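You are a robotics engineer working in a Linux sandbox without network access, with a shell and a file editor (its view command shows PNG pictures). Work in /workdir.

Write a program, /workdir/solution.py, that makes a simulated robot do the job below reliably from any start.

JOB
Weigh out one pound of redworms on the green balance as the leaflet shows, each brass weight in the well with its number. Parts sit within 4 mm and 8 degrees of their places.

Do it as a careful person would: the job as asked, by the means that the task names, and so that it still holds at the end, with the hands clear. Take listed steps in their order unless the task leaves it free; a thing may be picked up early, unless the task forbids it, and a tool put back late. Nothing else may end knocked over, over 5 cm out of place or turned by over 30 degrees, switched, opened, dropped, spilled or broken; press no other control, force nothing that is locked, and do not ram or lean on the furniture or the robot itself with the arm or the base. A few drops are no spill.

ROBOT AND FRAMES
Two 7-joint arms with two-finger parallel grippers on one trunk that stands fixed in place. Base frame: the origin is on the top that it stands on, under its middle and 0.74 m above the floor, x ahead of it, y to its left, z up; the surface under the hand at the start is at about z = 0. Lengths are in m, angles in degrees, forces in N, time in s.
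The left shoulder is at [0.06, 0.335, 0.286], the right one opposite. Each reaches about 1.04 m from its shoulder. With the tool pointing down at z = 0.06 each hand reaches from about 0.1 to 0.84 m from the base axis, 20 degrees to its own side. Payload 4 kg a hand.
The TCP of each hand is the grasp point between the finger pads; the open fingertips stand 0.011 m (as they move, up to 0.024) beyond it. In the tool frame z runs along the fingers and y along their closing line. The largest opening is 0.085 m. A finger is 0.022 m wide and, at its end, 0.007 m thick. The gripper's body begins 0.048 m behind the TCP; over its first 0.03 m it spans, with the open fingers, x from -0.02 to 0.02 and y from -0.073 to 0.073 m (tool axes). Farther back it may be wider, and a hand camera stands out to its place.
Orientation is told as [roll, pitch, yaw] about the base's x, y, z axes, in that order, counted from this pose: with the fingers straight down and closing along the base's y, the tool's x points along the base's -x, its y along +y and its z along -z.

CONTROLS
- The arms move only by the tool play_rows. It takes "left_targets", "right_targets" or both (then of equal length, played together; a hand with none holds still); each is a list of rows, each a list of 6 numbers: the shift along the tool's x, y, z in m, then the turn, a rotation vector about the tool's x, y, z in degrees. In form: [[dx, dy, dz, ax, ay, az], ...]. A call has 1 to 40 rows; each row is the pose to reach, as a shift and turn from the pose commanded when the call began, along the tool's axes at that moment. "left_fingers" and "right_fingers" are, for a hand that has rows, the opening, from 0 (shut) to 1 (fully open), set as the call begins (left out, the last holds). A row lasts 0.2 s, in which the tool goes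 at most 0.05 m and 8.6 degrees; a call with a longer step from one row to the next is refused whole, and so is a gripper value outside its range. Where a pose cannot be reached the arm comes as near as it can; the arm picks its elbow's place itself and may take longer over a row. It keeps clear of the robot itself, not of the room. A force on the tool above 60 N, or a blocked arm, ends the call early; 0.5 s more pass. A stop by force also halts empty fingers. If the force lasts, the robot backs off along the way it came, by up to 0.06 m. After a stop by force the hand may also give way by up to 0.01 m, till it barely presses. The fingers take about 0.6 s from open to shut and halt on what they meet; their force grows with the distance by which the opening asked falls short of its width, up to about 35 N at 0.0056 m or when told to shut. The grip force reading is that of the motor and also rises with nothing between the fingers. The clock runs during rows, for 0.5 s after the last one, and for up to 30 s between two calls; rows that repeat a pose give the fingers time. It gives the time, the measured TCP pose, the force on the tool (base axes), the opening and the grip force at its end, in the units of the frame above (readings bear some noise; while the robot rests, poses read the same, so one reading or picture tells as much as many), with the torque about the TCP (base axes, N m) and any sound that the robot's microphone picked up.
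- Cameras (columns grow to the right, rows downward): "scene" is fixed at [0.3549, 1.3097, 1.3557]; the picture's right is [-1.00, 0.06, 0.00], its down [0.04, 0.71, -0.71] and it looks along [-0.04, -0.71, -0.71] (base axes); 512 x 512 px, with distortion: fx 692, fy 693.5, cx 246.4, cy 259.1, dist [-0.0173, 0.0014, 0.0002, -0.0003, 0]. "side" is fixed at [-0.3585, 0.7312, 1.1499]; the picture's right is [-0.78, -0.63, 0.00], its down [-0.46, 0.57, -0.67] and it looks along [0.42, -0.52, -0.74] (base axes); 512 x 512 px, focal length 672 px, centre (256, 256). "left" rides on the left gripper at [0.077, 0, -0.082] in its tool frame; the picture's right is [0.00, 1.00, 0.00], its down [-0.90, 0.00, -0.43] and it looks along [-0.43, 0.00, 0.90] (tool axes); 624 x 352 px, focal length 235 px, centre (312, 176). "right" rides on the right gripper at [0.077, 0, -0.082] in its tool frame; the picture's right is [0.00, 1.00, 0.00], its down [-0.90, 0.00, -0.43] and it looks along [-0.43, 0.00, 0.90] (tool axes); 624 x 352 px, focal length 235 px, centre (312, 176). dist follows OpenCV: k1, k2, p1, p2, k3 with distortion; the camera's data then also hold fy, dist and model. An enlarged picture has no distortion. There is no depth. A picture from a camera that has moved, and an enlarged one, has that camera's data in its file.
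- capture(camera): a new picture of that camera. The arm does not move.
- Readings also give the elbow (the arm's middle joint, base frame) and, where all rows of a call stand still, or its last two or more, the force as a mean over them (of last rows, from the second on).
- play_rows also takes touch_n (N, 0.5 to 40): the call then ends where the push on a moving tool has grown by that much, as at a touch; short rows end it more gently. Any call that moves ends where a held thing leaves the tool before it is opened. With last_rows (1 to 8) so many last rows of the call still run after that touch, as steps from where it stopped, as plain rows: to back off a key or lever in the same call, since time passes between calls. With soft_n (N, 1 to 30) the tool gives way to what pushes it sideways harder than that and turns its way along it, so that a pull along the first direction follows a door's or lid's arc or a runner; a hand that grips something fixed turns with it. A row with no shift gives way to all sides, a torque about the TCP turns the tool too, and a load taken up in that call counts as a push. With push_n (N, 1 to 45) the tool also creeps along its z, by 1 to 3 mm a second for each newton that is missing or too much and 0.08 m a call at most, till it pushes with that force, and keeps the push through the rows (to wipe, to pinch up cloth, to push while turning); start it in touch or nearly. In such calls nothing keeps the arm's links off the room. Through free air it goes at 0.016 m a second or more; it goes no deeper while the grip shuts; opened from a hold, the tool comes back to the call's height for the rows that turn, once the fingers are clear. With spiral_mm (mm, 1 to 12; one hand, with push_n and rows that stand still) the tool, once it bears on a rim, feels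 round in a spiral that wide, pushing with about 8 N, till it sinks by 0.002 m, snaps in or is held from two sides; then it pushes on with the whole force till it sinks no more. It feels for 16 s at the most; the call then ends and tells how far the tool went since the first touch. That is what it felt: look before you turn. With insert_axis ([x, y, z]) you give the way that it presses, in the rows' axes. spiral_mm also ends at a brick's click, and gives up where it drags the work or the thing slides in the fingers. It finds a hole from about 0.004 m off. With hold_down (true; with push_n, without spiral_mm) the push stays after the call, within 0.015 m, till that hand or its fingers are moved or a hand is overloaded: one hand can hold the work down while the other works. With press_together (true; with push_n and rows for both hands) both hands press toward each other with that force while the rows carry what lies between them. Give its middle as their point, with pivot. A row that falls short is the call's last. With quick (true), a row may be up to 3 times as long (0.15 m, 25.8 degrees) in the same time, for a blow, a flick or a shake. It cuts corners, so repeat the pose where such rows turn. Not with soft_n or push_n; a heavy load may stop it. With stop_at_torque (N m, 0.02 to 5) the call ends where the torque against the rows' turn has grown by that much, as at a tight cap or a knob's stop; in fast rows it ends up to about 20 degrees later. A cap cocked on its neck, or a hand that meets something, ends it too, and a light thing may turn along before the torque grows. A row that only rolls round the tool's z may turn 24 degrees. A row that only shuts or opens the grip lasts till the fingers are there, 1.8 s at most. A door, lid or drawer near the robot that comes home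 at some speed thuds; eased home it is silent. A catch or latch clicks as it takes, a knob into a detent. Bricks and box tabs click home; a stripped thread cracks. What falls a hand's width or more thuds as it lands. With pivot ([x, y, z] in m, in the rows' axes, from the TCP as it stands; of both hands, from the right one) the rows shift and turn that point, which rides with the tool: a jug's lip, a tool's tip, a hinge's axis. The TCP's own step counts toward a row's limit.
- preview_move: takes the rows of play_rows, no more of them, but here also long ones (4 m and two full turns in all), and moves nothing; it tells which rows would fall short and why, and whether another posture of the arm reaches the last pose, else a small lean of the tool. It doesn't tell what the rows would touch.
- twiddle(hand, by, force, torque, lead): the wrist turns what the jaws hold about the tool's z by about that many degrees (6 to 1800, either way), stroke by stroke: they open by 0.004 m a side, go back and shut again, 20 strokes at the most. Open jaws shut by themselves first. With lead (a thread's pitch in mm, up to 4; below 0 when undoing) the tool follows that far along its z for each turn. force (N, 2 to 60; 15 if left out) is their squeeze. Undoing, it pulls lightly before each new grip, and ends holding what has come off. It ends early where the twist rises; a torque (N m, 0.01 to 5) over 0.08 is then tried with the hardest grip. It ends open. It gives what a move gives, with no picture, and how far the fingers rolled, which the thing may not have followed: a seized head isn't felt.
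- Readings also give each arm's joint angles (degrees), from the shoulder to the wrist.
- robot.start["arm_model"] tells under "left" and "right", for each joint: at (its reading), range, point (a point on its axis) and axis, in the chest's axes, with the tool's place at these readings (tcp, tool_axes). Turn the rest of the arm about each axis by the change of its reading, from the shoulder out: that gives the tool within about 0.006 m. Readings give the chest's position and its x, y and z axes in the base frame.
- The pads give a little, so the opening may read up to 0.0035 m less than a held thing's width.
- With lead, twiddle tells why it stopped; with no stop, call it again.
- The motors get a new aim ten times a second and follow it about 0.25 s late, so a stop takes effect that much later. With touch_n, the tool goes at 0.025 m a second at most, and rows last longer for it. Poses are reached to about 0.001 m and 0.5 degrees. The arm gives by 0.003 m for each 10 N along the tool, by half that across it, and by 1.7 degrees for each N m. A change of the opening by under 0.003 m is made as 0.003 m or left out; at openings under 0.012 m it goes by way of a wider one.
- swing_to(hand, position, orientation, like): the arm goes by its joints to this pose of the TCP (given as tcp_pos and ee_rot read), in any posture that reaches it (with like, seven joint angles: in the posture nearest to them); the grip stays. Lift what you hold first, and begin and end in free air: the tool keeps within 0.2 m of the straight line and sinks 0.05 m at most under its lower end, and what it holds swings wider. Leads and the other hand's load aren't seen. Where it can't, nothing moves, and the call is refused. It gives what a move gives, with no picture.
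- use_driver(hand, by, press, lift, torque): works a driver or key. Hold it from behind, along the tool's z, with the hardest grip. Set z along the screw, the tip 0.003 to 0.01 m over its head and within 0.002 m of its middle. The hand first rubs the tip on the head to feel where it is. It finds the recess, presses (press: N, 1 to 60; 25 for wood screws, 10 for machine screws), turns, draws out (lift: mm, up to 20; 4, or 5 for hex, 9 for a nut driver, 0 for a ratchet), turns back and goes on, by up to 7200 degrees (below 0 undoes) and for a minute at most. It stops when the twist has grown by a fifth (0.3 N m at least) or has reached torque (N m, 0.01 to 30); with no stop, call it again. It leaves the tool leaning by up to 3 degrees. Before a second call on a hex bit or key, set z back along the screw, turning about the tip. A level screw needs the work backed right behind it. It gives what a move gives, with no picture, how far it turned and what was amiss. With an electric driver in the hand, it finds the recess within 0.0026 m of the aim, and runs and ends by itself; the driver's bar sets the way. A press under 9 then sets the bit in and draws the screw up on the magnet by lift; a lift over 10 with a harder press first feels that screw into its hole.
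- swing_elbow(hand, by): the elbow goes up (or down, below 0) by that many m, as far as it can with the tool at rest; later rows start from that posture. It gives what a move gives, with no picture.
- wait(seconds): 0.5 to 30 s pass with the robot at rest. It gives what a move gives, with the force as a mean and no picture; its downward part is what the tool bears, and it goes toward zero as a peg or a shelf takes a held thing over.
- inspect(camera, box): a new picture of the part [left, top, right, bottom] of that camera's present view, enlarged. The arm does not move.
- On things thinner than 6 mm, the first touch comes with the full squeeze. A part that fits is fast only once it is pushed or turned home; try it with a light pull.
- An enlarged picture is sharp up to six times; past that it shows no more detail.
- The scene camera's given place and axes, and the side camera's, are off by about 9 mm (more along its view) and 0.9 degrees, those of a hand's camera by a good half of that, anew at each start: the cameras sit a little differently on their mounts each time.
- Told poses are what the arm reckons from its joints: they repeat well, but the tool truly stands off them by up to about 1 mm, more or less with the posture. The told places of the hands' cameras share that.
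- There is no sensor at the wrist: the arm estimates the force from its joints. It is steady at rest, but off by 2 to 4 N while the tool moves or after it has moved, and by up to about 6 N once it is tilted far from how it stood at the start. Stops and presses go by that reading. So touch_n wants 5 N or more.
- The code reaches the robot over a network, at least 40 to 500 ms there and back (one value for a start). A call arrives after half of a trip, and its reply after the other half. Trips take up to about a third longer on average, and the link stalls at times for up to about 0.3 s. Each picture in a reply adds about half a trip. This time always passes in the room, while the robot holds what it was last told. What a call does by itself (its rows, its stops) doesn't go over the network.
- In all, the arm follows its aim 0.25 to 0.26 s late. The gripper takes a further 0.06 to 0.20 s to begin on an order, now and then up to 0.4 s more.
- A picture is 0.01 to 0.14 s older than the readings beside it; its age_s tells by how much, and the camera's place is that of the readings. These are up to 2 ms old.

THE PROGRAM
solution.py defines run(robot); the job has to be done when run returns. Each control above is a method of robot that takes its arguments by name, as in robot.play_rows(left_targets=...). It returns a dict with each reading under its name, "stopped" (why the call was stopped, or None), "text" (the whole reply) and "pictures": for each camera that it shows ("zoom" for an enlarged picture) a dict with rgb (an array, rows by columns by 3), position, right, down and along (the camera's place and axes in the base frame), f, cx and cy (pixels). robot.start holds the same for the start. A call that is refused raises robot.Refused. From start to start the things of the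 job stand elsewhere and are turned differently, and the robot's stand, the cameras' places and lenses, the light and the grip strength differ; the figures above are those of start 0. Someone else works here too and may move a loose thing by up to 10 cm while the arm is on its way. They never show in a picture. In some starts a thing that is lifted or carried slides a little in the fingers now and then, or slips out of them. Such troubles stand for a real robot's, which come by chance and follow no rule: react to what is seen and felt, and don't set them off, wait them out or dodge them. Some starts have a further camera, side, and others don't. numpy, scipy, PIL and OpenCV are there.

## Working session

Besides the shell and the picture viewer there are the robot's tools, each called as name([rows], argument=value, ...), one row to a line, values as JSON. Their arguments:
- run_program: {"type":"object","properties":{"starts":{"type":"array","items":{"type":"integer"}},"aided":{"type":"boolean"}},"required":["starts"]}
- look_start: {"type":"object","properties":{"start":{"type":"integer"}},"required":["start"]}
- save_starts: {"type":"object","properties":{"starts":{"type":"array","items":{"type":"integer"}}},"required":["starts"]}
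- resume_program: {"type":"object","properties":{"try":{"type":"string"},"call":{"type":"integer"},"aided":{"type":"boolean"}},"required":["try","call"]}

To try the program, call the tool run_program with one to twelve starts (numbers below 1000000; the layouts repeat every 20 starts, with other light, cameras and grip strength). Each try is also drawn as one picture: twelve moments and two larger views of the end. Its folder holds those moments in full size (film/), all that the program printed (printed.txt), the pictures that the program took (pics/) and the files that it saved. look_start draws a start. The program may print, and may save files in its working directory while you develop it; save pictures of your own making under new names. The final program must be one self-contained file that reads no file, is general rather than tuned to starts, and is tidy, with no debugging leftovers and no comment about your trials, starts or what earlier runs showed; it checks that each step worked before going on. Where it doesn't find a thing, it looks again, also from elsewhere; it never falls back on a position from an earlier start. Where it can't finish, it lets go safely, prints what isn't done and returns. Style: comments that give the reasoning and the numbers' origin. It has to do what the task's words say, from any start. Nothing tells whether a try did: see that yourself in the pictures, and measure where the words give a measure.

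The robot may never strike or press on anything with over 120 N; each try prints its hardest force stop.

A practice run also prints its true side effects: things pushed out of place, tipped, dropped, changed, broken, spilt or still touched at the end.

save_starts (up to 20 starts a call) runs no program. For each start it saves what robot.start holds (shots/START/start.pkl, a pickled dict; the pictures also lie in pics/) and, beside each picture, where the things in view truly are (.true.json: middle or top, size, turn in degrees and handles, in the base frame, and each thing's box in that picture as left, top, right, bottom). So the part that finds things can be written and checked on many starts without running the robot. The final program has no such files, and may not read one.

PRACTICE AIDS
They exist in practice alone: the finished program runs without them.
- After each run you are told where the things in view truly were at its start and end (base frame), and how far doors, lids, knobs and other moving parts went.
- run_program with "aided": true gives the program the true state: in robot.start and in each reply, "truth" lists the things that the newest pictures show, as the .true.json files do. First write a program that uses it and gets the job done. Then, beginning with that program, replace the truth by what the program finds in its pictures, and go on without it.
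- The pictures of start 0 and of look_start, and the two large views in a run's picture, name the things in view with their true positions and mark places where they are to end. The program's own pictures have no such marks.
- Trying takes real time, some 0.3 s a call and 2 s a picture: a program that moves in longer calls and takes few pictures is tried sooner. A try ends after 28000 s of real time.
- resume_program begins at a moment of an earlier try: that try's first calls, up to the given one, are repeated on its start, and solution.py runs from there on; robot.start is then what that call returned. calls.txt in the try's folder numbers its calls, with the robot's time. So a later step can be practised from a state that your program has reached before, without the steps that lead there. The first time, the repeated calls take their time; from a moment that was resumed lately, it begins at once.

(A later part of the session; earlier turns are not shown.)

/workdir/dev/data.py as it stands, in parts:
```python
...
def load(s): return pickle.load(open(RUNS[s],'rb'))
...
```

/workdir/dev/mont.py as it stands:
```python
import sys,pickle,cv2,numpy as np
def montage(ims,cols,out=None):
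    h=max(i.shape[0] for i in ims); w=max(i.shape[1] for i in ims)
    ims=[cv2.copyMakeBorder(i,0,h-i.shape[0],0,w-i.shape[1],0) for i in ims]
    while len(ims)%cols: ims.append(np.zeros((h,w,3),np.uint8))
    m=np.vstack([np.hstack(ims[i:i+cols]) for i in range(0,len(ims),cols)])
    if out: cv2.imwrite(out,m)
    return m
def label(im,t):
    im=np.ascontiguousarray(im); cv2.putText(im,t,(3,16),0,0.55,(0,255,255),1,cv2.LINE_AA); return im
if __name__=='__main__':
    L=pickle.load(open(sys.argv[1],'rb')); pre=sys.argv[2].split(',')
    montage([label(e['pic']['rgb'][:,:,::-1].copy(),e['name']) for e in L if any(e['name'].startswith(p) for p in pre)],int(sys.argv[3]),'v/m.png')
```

```bash
cd /workdir && cat dev/collect.py dev/data.py dev/vis.py dev/fake.py dev/m2.py; ls runs; ls runs/006_start4; cat /tmp/t4.py /tmp/t5.py /tmp/t8.py /tmp/t9.py
```

```text
import pickle, time
def survey_poses(s):
    T=lambda p,yaw,pitch=0: rigid(p)@spin(Z,yaw)@spin(Y,pitch)@FINGERS_DOWN
    return [T((0.37,0.30*s,0.31),-15*s), T((0.35,0.0,0.32),90*s,10), T((0.36,0.12*s,0.32),140*s), T((0.33,0.35*s,0.32),180*s)]+([T((0.33,0.55,0.32),150,10)] if s>0 else [])
def truth_things(tr):
    o=[]
    for t in tr:
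        n=t['name']; sh={'eight':EIGHT,'four ':FOUR,'two o':TWO,'redwo':CUP,'black':PLATE,'white':HOLDER,'green':Balance(),'leafl':LEAFLET,'weigh':BOARD,'porti':BOARD}.get(n[:5])
        if sh is None: continue
        c=np.array(t['centre']); yaw=t['yaw']+(90 if sh in(LEAFLET,BOARD) else 0)
        o.append((n,Thing(sh,rigid(c-[0,0,t['size'][2]/2])@spin(Z,yaw)),t))
    return o
def run(robot):
    chains={h:Chain(robot.start,h) for h in HANDS}; room=Room([c.shoulder for c in chains.values()])
    A={h:Arm(robot,h,chains[h],room) for h in HANDS}; A['left'].other=A['right']; A['right'].other=A['left']
    log=[]; known={}
    def note(r):
        for n,th,t in truth_things(r.get('truth') or []):
            known[(n,round(t['centre'][0],2),round(t['centre'][1],2))]=(th,t)
    note(robot.start)
    def shot(a,name,thing=None,t=None):
        if thing is None: r=robot.capture(camera=a.name); p=r['pictures'][a.name]
        else:
            c=carry(inv(a.pose@MOUNT),thing.shell); uv=c[:,:2]/c[:,2:]*235+[312,176]; m=0.014*235/c[:,2].mean()
            b=np.clip(np.r_[uv.min(0)-m,uv.max(0)+m],0,[624,352,624,352]).astype(int).tolist()
            r=robot.inspect(camera=a.name,box=b); p=r['pictures']['zoom']
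        note(r); log.append(dict(name=name,hand=a.name,pic=p,T=a.pose,width=a.width,q=a.q,t=t,truth=r.get('truth')))
    def goto(a,T):
        q,_=a.chain.solve(T[None]); g=a.gap(q); q=q[g>0.01] if len(q) else q
        if not len(q): print('cannot',a.name,T[:3,3],g); return False
        a.go(q[a.effort(q).argmin()],T); return True
    rest={'left':rigid((0.27,0.53,0.33))@spin(Z,150)@FINGERS_DOWN,'right':rigid((0.34,-0.34,0.33))@spin(Z,-170)@FINGERS_DOWN}
    try:
        goto(A['right'],rest['right'])
        for h,s in(('left',1),('right',-1)):
            for i,T in enumerate(survey_poses(s)):
                if goto(A[h],T): shot(A[h],f'survey{i}')
            goto(A[h],rest[h])
        room.things=[v[0] for v in known.values()]
        room.set_bounds([t for t in room.things if t.shape is LEAFLET][0])
        for h in HANDS:
            a=A[h]
            for k,(th,t) in list(known.items()):
                sh=th.shape
                if sh in(LEAFLET,BOARD): continue
                if not isinstance(sh,Balance) and (h=='left')!=(sh in WEIGHTS or sh is PLATE): continue
                cams=[]
                for i,sl in enumerate((35,35) if sh.round else (35,35,15) ):
                    t0=time.time()
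                    V=viewpoints(a,th,(0.2,0.25,0.3) if sh.round else (0.34,0.38) if isinstance(sh,Balance) else (0.27,0.32),sl,cams,((0,-0.1),) if sh.round else ((0,-0.2),))
                    t1=time.time()
                    if not V: print('no view',k); continue
                    try: a.go(V[0])
                    except Setback as e: print('setback',k,e); continue
                    cams.append(a.pose@MOUNT); shot(a,k[0],th,t)
            goto(a,rest[h])
    finally:
        pickle.dump(dict(log=log,known=[v[1] for v in known.values()]),open('log.pkl','wb'))
import pickle,glob,re,sys,numpy as np,cv2
sys.path.insert(0,'/workdir/dev')
from mont import *
RUNS={int(re.search(r'start(\d+)',p).group(1)):p for p in sorted(glob.glob('/workdir/runs/00[56]_start*/log.pkl'))}
def load(s): return pickle.load(open(RUNS[s],'rb'))
def source():
    ns={}
    exec(compile(''.join(open(f).read() for f in sorted(glob.glob('/workdir/src/[0-9]*.py'))),'/tmp/all.py','exec'),ns)
    open('/tmp/all.py','w').write(''.join(open(f).read() for f in sorted(glob.glob('/workdir/src/[0-9]*.py'))))
    return ns
def true_things(ns,T):
    o=[]
    for t in T:
        n=t['name']; sh={'eight':ns['EIGHT'],'four ':ns['FOUR'],'two o':ns['TWO'],'redwo':ns['CUP'],'black':ns['PLATE'],'white':ns['HOLDER'],'green':ns['Balance'](),'leafl':ns['LEAFLET'],'weigh':ns['BOARD'],'porti':ns['BOARD']}.get(n[:5])
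        if sh is None: continue
        c=np.array(t['centre']); yaw=t['yaw']+(90 if sh in(ns['LEAFLET'],ns['BOARD']) else 0)
        th=ns['Thing'](sh,ns['rigid'](c-[0,0,t['size'][2]/2])@ns['spin'](ns['Z'],yaw)); th.truth=t
        o.append(th)
    return o
import sys,time; sys.path.insert(0,'/workdir/dev')
from data import *
ns=source(); globals().update({k:v for k,v in ns.items() if not k.startswith('__')})
np.set_printoptions(precision=2,suppress=True,linewidth=200)
def session(s):
    D=load(s); st=pickle.load(open(f'/workdir/shots/{s%20}/start.pkl','rb'))
    cams={h:Camera(st,h) for h in HANDS}
    V=[]
    for e in D['log']:
        v=View(cams[e['hand']],e['pic'],e['width']); v.name=e['name']; v.hand=e['hand']; v.t=e['t']; v.T=e['T']; V.append(v)
    for h in HANDS: cams[h].balance_white([v for v in V if v.hand==h and v.name.startswith('survey')])
    return st,cams,V,true_things(ns,D['known'])
def draw(view,things,zoom=1,text='',col=(0,255,0)):
    im=cv2.resize(view.rgb[:,:,::-1].astype(np.uint8),None,fx=zoom,fy=zoom,interpolation=cv2.INTER_CUBIC)
    for t in things:
        e=visible_edges(t,view,[])
        for u in view.project(carry(t.pose,e[:,:3])): cv2.circle(im,tuple((((u+.5)*zoom-.5)*16).round().astype(int)),12,col,-1,cv2.LINE_AA,4)
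    return label(im,text)
def calibrated(s):
    st,cams,V,T=session(s); c=pickle.load(open('/workdir/dev/cal.pkl','rb'))[s]
    for h in HANDS: cams[h].error=c['err'][h]
    for v,e in zip(V,c['views']): v.error=e
    for t in T: t.pose=c['poses'].get(tuple(t.truth['centre']),t.pose)
    return st,cams,V,T
def slope(v):
    g=cv2.GaussianBlur(v.rgb,(0,0),.6); l=g.mean(2)+25
    return np.dstack([cv2.Sobel(g,-1,1,0,ksize=1),cv2.Sobel(g,-1,0,1,ksize=1)])/l[...,None]
def response(v,G,pts,along):
    uv=v.project(pts); a=unit(v.project(pts+1e-4*along)-uv); ok=v.inside(uv,2)
    gx,gy=sample(np.ascontiguousarray(G[...,:3]),uv),sample(np.ascontiguousarray(G[...,3:]),uv)
    c=np.linalg.norm(gx*a[...,1:]-gy*a[...,:1],axis=-1)
    return c/(c+.25)*ok,ok
def show(acc,a,z,name,marks=()):
    im=acc/np.percentile(acc,99.9); im=cv2.applyColorMap((np.clip((im-im.min())/(1-im.min()),0,1)**2*255).astype(np.uint8)[::-1],cv2.COLORMAP_INFERNO)
    k=int(min(370/len(a),420/len(z))) or 1; im=cv2.resize(im,None,fx=k,fy=k,interpolation=cv2.INTER_CUBIC)
    pk=(acc==cv2.dilate(acc,np.ones((7,7))))&(acc>np.percentile(acc,90)); pk[[0,-1]]=0; pk[:,[0,-1]]=0
    o=sorted([(acc[i,j],a[j],z[i]) for i,j in zip(*np.nonzero(pk))])[::-1][:7]
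    print(name,' '.join(f'({x*1e3:.1f},{y*1e3:.1f}|{w:.2f})' for w,x,y in o))
    for x,y in marks: cv2.circle(im,(int(((x-a[0])/(a[1]-a[0])+.5)*k),int(((z[-1]-y)/(z[1]-z[0])+.5)*k)),3,(255,255,0),1)
    return label(im,name)
# offline stand-in for the robot (kinematics only), to time the planners
import sys,pickle,json,glob,time,numpy as np
ns={}; exec(open('solution.py').read(),ns); globals().update(ns)
def truth(s):
    seen={}
    for f in glob.glob(f'shots/{s}/pics/*.true.json'):
        for t in json.load(open(f))['things']: seen[(t['name'],tuple(t['centre']))]=t
    T=list(seen.values())
    if not any(t['name']=='leaflet' for t in T):
        T.append(dict(name='leaflet',centre=[{4:.63,5:.68,6:.68}[s],{4:.17,5:.22,6:.02}[s],.133],size=[.42,.193,.265],yaw=-90,tilt=0))
    return T
class Fake:
    class Refused(Exception): pass
    def __init__(s,n):
        s.start=pickle.load(open(f'shots/{n}/start.pkl','rb')); s.start['truth']=truth(n); s.r=dict(s.start); s.n=0
    def swing_to(s,hand,position,orientation,like):
        s.n+=1; s.r=dict(s.r); s.r[hand+'_tcp_pos']=position; s.r[hand+'_ee_rot']=orientation; s.r[hand+'_joint angles']=like; return s.r
    def capture(s,camera): return dict(pictures={camera:None})
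    def inspect(s,camera,box): return dict(pictures={'zoom':None})
if __name__=='__main__':
    import os
    for n in map(int,sys.argv[1:]):
        f=Fake(n); t=time.time(); os.chdir('/tmp')
        try: run(f)
        except Setback as e: print('SETBACK',e)
        os.chdir('/workdir'); print('start',n,'swings',f.n,'time',round(time.time()-t,1))
import pickle,sys,numpy as np,cv2
sys.path.insert(0,'dev')
from mont import *
D=pickle.load(open(sys.argv[1],'rb')); L=D['log']
a,b=int(sys.argv[2]),int(sys.argv[3])
montage([label(e['pic']['rgb'][:,:,::-1].copy(),f"{i+a} {e['hand'][0]} {e['name']}") for i,e in enumerate(L[a:b])],3,sys.argv[4] if len(sys.argv)>4 else 'v/m.png')
002_start8
003_start13
004_start7
005_start0
005_start14
006_start10
006_start11
006_start12
006_start16
006_start17
006_start18
006_start3
006_start4
006_start6
006_start9
calls.txt
film
film.png
log.pkl
pics
printed.txt
solution.py
import sys; sys.path.insert(0,'/workdir/dev')
from vis import *
def err(p,t,per):
    d=(p[:3,3]-t.pose[:3,3])*1e3; return f'{np.hypot(*d[:2]):4.0f}mm {(heading(p)-heading(t.pose)+per/2)%per-per/2:4.0f}d'
for s in RUNS:
    st,cams,V,T=session(s); S=[v for v in V if v.name.startswith('survey')]
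    tr=lambda f:[t for t in T if f(t.shape)]
    t0=time.time()
    r=[search_face(LEAFLET,S,rigid((x,0,0)),(0,0),(-.25,.4),[0]) for x in np.arange(.56,.76,.012)]
    sc,p=max(r,key=lambda a:a[0]); leaf=Thing(LEAFLET,p); o=f'{s:2} leaf {sc:.2f} {err(p,tr(lambda h:h is LEAFLET)[0],360)}'
    t1=time.time()
    sc,p=search_face(Balance(),S,np.eye(4),(.12,.55),(-.35,.45),range(0,360,4),[leaf]); bal=Thing(Balance(),p); o+=f' | bal {sc:.2f} {err(p,tr(lambda h:isinstance(h,Balance))[0],360)}'
    t2=time.time()
    K=[leaf,bal]
    for sh in (HOLDER,PLATE):
        sc,p=search_face(sh,S,rigid(.007*Z),(.05,.65),(-.65,.8),range(0,90,5),K); K.append(Thing(sh,p)); o+=f' | {sh.colour} {sc:.2f} {err(p,tr(lambda h:h is sh)[0],90)}'
        sc,p=search_face(sh,S,rigid(.007*Z),(.05,.65),(-.65,.8),range(0,90,5),K); o+=f' ({sc:.2f})'
    t3=time.time()
    for k in range(2):
        sc,p=search_face(BOARD,S,np.eye(4),(.2,.55),(-.55,.65),range(-30,31,2),K); K.append(Thing(BOARD,p)); o+=f' | brd {sc:.2f} '+err(p,min(tr(lambda h:h is BOARD),key=lambda t:abs(t.pose[1,3]-p[1,3])),180)
    print(o, np.diff([t0,t1,t2,t3,time.time()]).round())
import sys; sys.path.insert(0,'/workdir/dev')
from vis import *
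def err(p,t,per=360):
    d=(carry(p,[0,0,t.truth['size'][2]/2])-t.truth['centre'])*1e3; return f'{d[0]:4.1f} {d[1]:4.1f} {d[2]:4.1f} y{(heading(p)-heading(t.pose)+per/2)%per-per/2:4.1f} t{tilt(p)-t.truth["tilt"]:4.1f}'
rng=np.random.default_rng(0); out={}
for s in map(int,sys.argv[1:]) if sys.argv[1:] else RUNS:
    st,cams,V,T=session(s); S=[v for v in V if v.name.startswith('survey')]
    big=[t for t in T if not t.shape.round and t.shape is not LEAFLET]
    K=[Thing(t.shape,t.pose@rigid([*rng.normal(0,.004,2),0],[0,0,rng.normal(0,.03)])) for t in big]
    bl=lambda th:[x for o in K if o is not th and o.shape is not BOARD for x in o.solids]
    db={k:doubt(.01,.004,4,4) if isinstance(k.shape,Tray) else doubt(.01,0,0,4) for k in K}
    t0=time.time()
    f=fit([(k,v) for k in K for v in S],db,.008,bl,True)
    e1={h:twist(cams[h].error) for h in HANDS}
    sg=[(k,v) for k in K for v in S]+[(k,v) for k,t in zip(K,big) for v in V if v.name==t.truth['name']]
    f=fit(sg,db,.003,bl,True)
    print(s,'time',round(time.time()-t0,1),'found',f[len(K)*len(S):])
    for h in HANDS:
        e=twist(cams[h].error); print('  ',h[0],e[:3]*1e3,np.degrees(e[3:]),'survey-only diff',(e1[h]-e)[:3]*1e3,np.degrees((e1[h]-e)[3:]),'view rms',np.std([twist(v.error) for _,v in sg if v.hand==h],0)*np.r_[[1e3]*3,[57.3]*3])
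    print('  ',' | '.join(k.shape.colour+' '+err(k.pose,t) for k,t in zip(K,big) if k.shape is not BOARD))
    out[s]=({h:cams[h].error for h in HANDS},[(t.truth['name'],k.pose) for k,t in zip(K,big)])
    if len(sys.argv)==2: montage([draw(v,[k],1.5) for k,v in sg[len(K)*len(S):][:6]],2,'v/a.png')
if len(sys.argv)==1: pickle.dump(out,open('dev/cal.pkl','wb'))
import sys; sys.path.insert(0,'/workdir/dev')
from vis import *
for s in RUNS:
    st,cams,V,T=calibrated(s); S=[v for v in V if v.name.startswith('survey')]
    known=[t for t in T if isinstance(t.shape,(Balance,Leaflet))]
    leaf=[t for t in T if t.shape is LEAFLET][0]; o=f'{s:2}'; t0=time.time()
    for col in('red','brass'):
        R=[t for t in T if t.shape.colour==col]; rej=[]
        def allowed(p):
            ok=(abs(p[:,1]-leaf.pose[1,3])<.7)&(p[:,0]<leaf.pose[0,3]+.1)&(p[:,0]>0)
            for r in rej: ok&=np.linalg.norm(p[:,:2]-r[:2],axis=1)>.03
            return ok
        for k in range(5):
            sc,p=likeliest_spot(col,S,known,allowed)
            if p is None: o+=' none'; continue
            t=min(R,key=lambda t:np.linalg.norm(t.truth['centre']-p)) if R else None
            d=np.linalg.norm(t.truth['centre']-p) if t else 1
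            o+=f' {sc:.2f}/{d*1e3:2.0f}' if d<.04 else f' {sc:.2f}@{p.round(2)}'
            if d<.04:
                R.remove(t); known.append(t)
            else: rej.append(p)
        o+=' |'
    print(o,round(time.time()-t0))
import sys; sys.path.insert(0,'/workdir/dev')
from vis import *
rng=np.random.default_rng(0); ims=[]; col=sys.argv[1]; res={}
for s in RUNS:
    st,cams,V,T=calibrated(s); o=f'{s:2}'; t0=time.time()
    for t in T:
        if t.shape.colour!=col: continue
        vs=[v for v in V if v.t and v.t['centre']==t.truth['centre']]
        if len(vs)<2: o+=' noview'; continue
        f,th=identify_round(WEIGHTS if col=='brass' else (CUP,),vs,np.array(t.truth['centre'])+rng.uniform(-.008,.008,3),[],.02 if col=='brass' else .03); res[s,tuple(t.truth['centre'])]=th.pose
        d=(carry(th.pose,[0,0,t.truth['size'][2]/2])-t.truth['centre'])*1e3
        o+=f" | {'' if th.shape is t.shape else 'WRONG'} f{f:.2f} d{d[0]:4.1f}{d[1]:5.1f}{d[2]:5.1f} t{t.truth['tilt']:3}{tilt(th.pose)-t.truth['tilt']:+.1f}"
        if np.linalg.norm(d)>2.8 or abs(tilt(th.pose)-t.truth['tilt'])>3 or f<.65: ims+=[cv2.resize(draw(v,[th],1,f'{s} {f:.2f}'),None,fx=.75,fy=.75) for v in vs]
    print(o,round(time.time()-t0))
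pickle.dump(res,open(f'dev/{col}.pkl','wb'))
if ims: montage(ims[:16],4,'v/a.png')
print(len(ims))
```

View /workdir/start0/pics/000_scene.png

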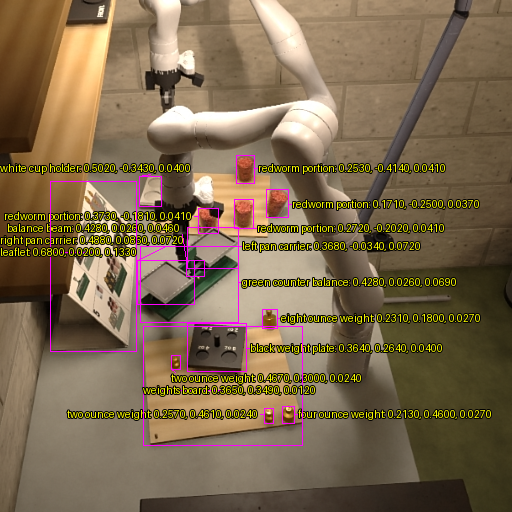

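```bash
cd /workdir && cat > /tmp/lay.py <<'E'
import json,glob
for s in range(20):
    seen={}
    for f in glob.glob(f'shots/{s}/pics/*.true.json'):
        for t in json.load(open(f))['things']: seen[(t['name'],tuple(t['centre']))]=t
    o=[]
    for t in sorted(seen.values(),key=lambda t:t['name']):
        n={'eight':'8','four ':'4','two o':'2','redwo':'C','black':'P','white':'H','green':'B'}.get(t['name'][:5])
        if n: c=t['centre']; o.append(f"{n}({c[0]*100:.0f},{c[1]*100:.0f}"+(f" y{t['yaw']:.0f}" if n in 'BPH' else '')+(f" t{t['tilt']}" if t['tilt']>1 else '')+')')
    print(s,' '.join(o))
E
python /tmp/lay.py; cat shots/0/pics/000_scene.true.json | head -c 1500; cat runs/006_start4/printed.txt | tail -30; tail -5 runs/006_start4/calls.txt
```

```text
0 P(36,26 y-9) 8(23,18 t27) 4(21,46) B(43,3 y45) C(37,-18) C(17,-25 t14) C(27,-20) C(25,-41) 2(26,46) 2(47,30) H(50,-34 y80)
1 P(37,42 y-105) 8(17,36) 4(10,24) B(35,0 y178) C(40,-12) C(15,-31 t13) C(28,-26) C(25,-17) 2(24,42) 2(50,35) H(44,-27 y-117)
2 P(43,46 y-35) 8(21,32 t23) 4(14,24) B(38,4 y-34) C(51,-14) C(24,-15) C(29,-24) C(20,-26 t15) 2(25,45) 2(49,32) H(54,-30 y15)
3 P(44,30 y-95) 8(10,12) 4(24,36) B(31,-10 y37) C(51,1) C(18,-30 t13) C(17,-45) C(31,-40) 2(18,25 t100) 2(39,16) H(52,-44 y34)
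4 P(38,64 y-19 t9) 8(26,50) 4(25,35) B(34,22 y-167) C(45,6) C(12,3 t87) C(24,-13) C(14,-23 t12) 2(22,66 t100) 2(42,49) H(40,-28 y-77)
5 P(42,66 y79) 8(25,64) 4(26,58) B(42,19 y22) C(49,4) C(20,4 t14) C(12,-6) C(27,-20) 2(10,43) 2(52,58) H(46,-23 y8)
6 P(36,49 y171 t10) 8(26,21) 4(23,27) B(37,5 y-23) C(40,-16) C(16,-20) C(26,-32) C(28,-50 t87) 2(16,19) 2(47,41) H(50,-29 y85)
7 P(49,42 y-166) 8(31,24) 4(24,46) B(42,2 y-55) C(50,-19) C(25,-30) C(18,-19) C(28,-43) 2(22,33) 2(35,42) H(50,-33 y-34)
8 P(56,39 y-78) 8(21,41 t26) 4(27,47) B(38,5 y6) C(50,-19) C(25,-16) C(20,-28 t14) C(30,-30) 2(29,30) 2(50,28) H(48,-38 y102)
9 P(40,43 y-82 t9) 8(27,22) 4(21,44) B(27,-4 y-136) C(47,-12) C(16,-35 t16) C(18,-24) C(26,-38) 2(18,34) 2(38,27) H(46,-43 y64)
10 P(37,31 y105) 8(27,52) 4(19,50) B(34,5 y42) C(31,-14) C(16,-38 t18) C(12,-24 t87) C(26,-37) 2(16,33) 2(53,43 t100) H(48,-32 y105)
11 P(41,46 y-27) 8(32,29) 4(22,32) B(38,6 y-176) C(41,-10 t87) C(33,-28) C(24,-31) C(14,-20) 2(29,47) 2(48,32) H(49,-36 y-178)
12 P(45,42 y81) 8(24,43) 4(19,37 t90) B(36,5 y-141) C(52,-19 t16) C(18,-30 t14) C(28,-25) C(23,-42) 2(30,44) 2(49,32) H(40,-44 y-68)
13 P(40,34 y-79) 8(22,49) 4(21,30) B(34,2 y-179) C(38,-13) C(26,-10) C(25,-23) C(24,-35) 2(28,44) 2(34,47) H(45,-31 y-109)
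14 P(36,49 y-170) 8(18,40) 4(26,37) B(34,1 y-167) C(41,-15) C(12,-10) C(19,-23) C(23,-37) 2(13,33 t100) 2(46,30) H(46,-31 y-32)
15 P(36,40 y-133) 8(28,25) 4(12,26) B(31,2 y-90) C(46,-0) C(25,-17) C(10,-16) C(19,-37) 2(24,38) 2(50,26) H(47,-32 y116)
16 P(36,46 y73) 8(24,49) 4(17,29) B(31,13 y28) C(36,-8) C(12,-5) C(17,-21 t87) C(29,-32) 2(20,29 t100) 2(48,57) H(55,-22 y139)
17 P(44,45 y164) 8(31,41) 4(19,34 t91) B(35,16 y21) C(49,1) C(31,-32) C(30,-16) C(12,-14) 2(22,55) 2(35,34) H(51,-19 y-81)
18 P(41,42 y-13) 8(5,18) 4(23,37) B(25,-4 y-30) C(46,-9) C(15,-30 t16) C(25,-21) C(23,-48) 2(29,22) 2(42,23) H(47,-42 y78)
19 P(51,46 y35) 8(14,41) 4(26,57) B(31,4 y172) C(36,-10) C(26,-10) C(14,-10) C(30,-20) 2(26,50) 2(38,34) H(42,-24 y-10)
{"time_s": 0.0, "things": [{"name": "green counter balance", "centre": [0.428, 0.026, 0.069], "size": [0.27, 0.104, 0.138], "yaw": 45.0, "tilt": 0, "foot_top_z": [0.0, 0.138], "box": [140, 246, 238, 322]}, {"name": "black weight plate", "centre": [0.364, 0.264, 0.04], "size": [0.128, 0.128, 0.062], "yaw": -9.0, "tilt": 0, "foot_top_z": [0.009, 0.071], "box": [187, 323, 246, 371]}, {"name": "white cup holder", "centre": [0.502, -0.343, 0.04], "size": [0.128, 0.128, 0.062], "yaw": 80.0, "tilt": 0, "foot_top_z": [0.009, 0.071], "box": [139, 176, 161, 206]}, {"name": "eight ounce weight", "centre": [0.231, 0.18, 0.027], "size": [0.035, 0.035, 0.043], "yaw": 101.0, "tilt": 27, "foot_top_z": [-0.001, 0.055], "box": [262, 309, 277, 328]}, {"name": "four ounce weight", "centre": [0.213, 0.46, 0.027], "size": [0.028, 0.028, 0.036], "yaw": -106.0, "tilt": 0, "foot_top_z": [0.009, 0.045], "box": [282, 406, 294, 423]}, {"name": "two ounce weight", "centre": [0.257, 0.461, 0.024], "size": [0.022, 0.022, 0.03], "yaw": -9.0, "tilt": 0, "foot_top_z": [0.009,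 0.039], "box": [264, 408, 273, 423]}, {"name": "two ounce weight", "centre": [0.467, 0.3, 0.024], "size": [0.022, 0.022, 0.03], "yaw": 13.0, "tilt": 0, "foot_top_z": [0.009, 0.039], "box": [171, 355, 180, 369]}, {"name": "redworm portion", "centre": [0.373, -0.181, 0.041], "size": [0.056, 0.056, 0.064], "yaw": 84.0, "tilt": 0, "foot_top_z": [0.009, 0.073], "box": [198, 208, 218, 233]}, {"name": "redworm portion", "centre": [0.171, -0.25,87 296.8 s inspect
88 302.9 s swing_to
89 303.2 s inspect
90 306.4 s swing_to
91 309.5 s swing_to
```

```bash
cd /workdir && ls v runs/002_start8 runs/003_start13 runs/003_start13/pics | head -80; cat dev/k0.py | head -60
```

```text
runs/002_start8:
a.png
all.png
b.png
bal.png
c.png
calls.txt
d.png
film
film.png
holder.png
pics
plate.png
printed.txt
solution.py

runs/003_start13:
calls.txt
film
film.png
log.pkl
pics
printed.txt
solution.py

runs/003_start13/pics:
000_left.json
000_left.png
000_right.json
000_right.png
000_scene.json
000_scene.png
000_side.json
000_side.png
004_zoom.json
004_zoom.png
005_left.json
005_left.png
008_zoom.json
008_zoom.png
010_zoom.json
010_zoom.png
011_left.json
011_left.png
012_zoom.json
012_zoom.png
015_zoom.json
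015_zoom.png
017_zoom.json
017_zoom.png
020_zoom.json
020_zoom.png
022_zoom.json
022_zoom.png
025_zoom.json
025_zoom.png
028_zoom.json
028_zoom.png
030_zoom.json
030_zoom.png
033_zoom.json
033_zoom.png
035_zoom.json
035_zoom.png
038_zoom.json
038_zoom.png
040_zoom.json
040_zoom.png
043_zoom.json
043_zoom.png
048_zoom.json
048_zoom.png
050_zoom.json
050_zoom.png
053_zoom.json
053_zoom.png
055_zoom.json
055_zoom.png
059_zoom.json
059_zoom.png
import numpy as np, cv2, pickle, json
from scipy.spatial.transform import Rotation as Rot
np.set_printoptions(precision=4,suppress=True,linewidth=200)
DOWN=np.diag([-1.,1,-1])
def pose(r,h):
    T=np.eye(4); T[:3,:3]=Rot.from_euler('xyz',r[h+'_ee_rot'],degrees=True).as_matrix()@DOWN; T[:3,3]=r[h+'_tcp_pos']; return T
def rpy(T): return Rot.from_matrix(T[:3,:3]@DOWN).as_euler('xyz',degrees=True).tolist()
def mk(p,yaw=0,pitch=0,roll=0):
    T=np.eye(4); T[:3,:3]=Rot.from_euler('xyz',[roll,pitch,yaw],degrees=True).as_matrix()@DOWN; T[:3,3]=p; return T
class Ex:
    def __init__(s,robot):
        s.r=robot; s.last=robot.start; s.log=[]
    def rows(s,h,T,fingers=None,step=0.03,**kw):
        T0=pose(s.last,h); D=np.linalg.inv(T0)@T; rv=Rot.from_matrix(D[:3,:3]).as_rotvec(degrees=True)
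        n=int(max(1,np.ceil(np.linalg.norm(D[:3,3])/step),np.ceil(np.linalg.norm(rv)/8)))
        rows=[list(D[:3,3]*i/n)+list(rv*i/n) for i in range(1,n+1)]
        a={h+'_targets':rows}
        if fingers is not None: a[h+'_fingers']=fingers; a[h+'_targets']=rows+[rows[-1]]*3
        s.last=s.r.play_rows(**a,**kw); s.rep(h,T); return s.last
    def swing(s,h,T,like=None):
        try:
            s.last=s.r.swing_to(hand=h,position=list(T[:3,3]),orientation=rpy(T),**({'like':list(like)} if like is not None else {}))
        except s.r.Refused as e: print('refused',e); return False
        s.rep(h,T); return True
    def rep(s,h,T):
        P=pose(s.last,h); D=np.linalg.inv(T)@P
        print(h,'t',s.last['time'],'err',(P[:3,3]-T[:3,3])*1000,Rot.from_matrix(D[:3,:3]).as_rotvec(degrees=True).round(1),s.last[h+'_joint angles'],s.last['stopped'])
    def shot(s,h,name,at=None,size=None):
        if at is None:
            r=s.r.capture(camera=h); p=r['pictures'][h]
        else:
            T=pose(s.last,h); C=T[:3,3]+T[:3,:3]@[0.077,0,-0.082]; Rc=T[:3,:3]@np.array([[0,1,0],[-.9025,0,-.4307],[-.4307,0,.9025]]).T
            c=Rc.T@(np.array(at)-C); u=312+235*c[0]/c[2]; v=176+235*c[1]/c[2]; w=235*size/2/c[2]
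            r=s.r.inspect(camera=h,box=[int(max(0,u-w)),int(max(0,v-w)),int(min(624,u+w)),int(min(352,v+w))]); p=r['pictures']['zoom']
        s.log.append(dict(name=name,hand=h,pic=p,T=pose(s.last,h),width=s.last[h+'_width'],truth=r.get('truth'),reply={k:v for k,v in r.items() if k not in('pictures','truth')}))
        print(name,p['rgb'].shape,p['f'])
        return r
    def look(s,h,at,dist,yaw,elev):
        # camera at dist from 'at', looking at it; elev = degrees off vertical
        R=mk([0,0,0],yaw,-(elev-25.5))[:3,:3]
        along=R@[-.4307,0,.9025]; C=np.array(at)-dist*along
        T=np.eye(4); T[:3,:3]=R; T[:3,3]=C-R@[0.077,0,-0.082]; return T
    def save(s): pickle.dump(s.log,open('log.pkl','wb'))
```

```bash
cd /workdir && python dev/m2.py runs/006_start4/log.pkl 0 9 v/m.png; python dev/m2.py runs/006_start4/log.pkl 9 27 v/m2.png
```

```text
(no output)
```

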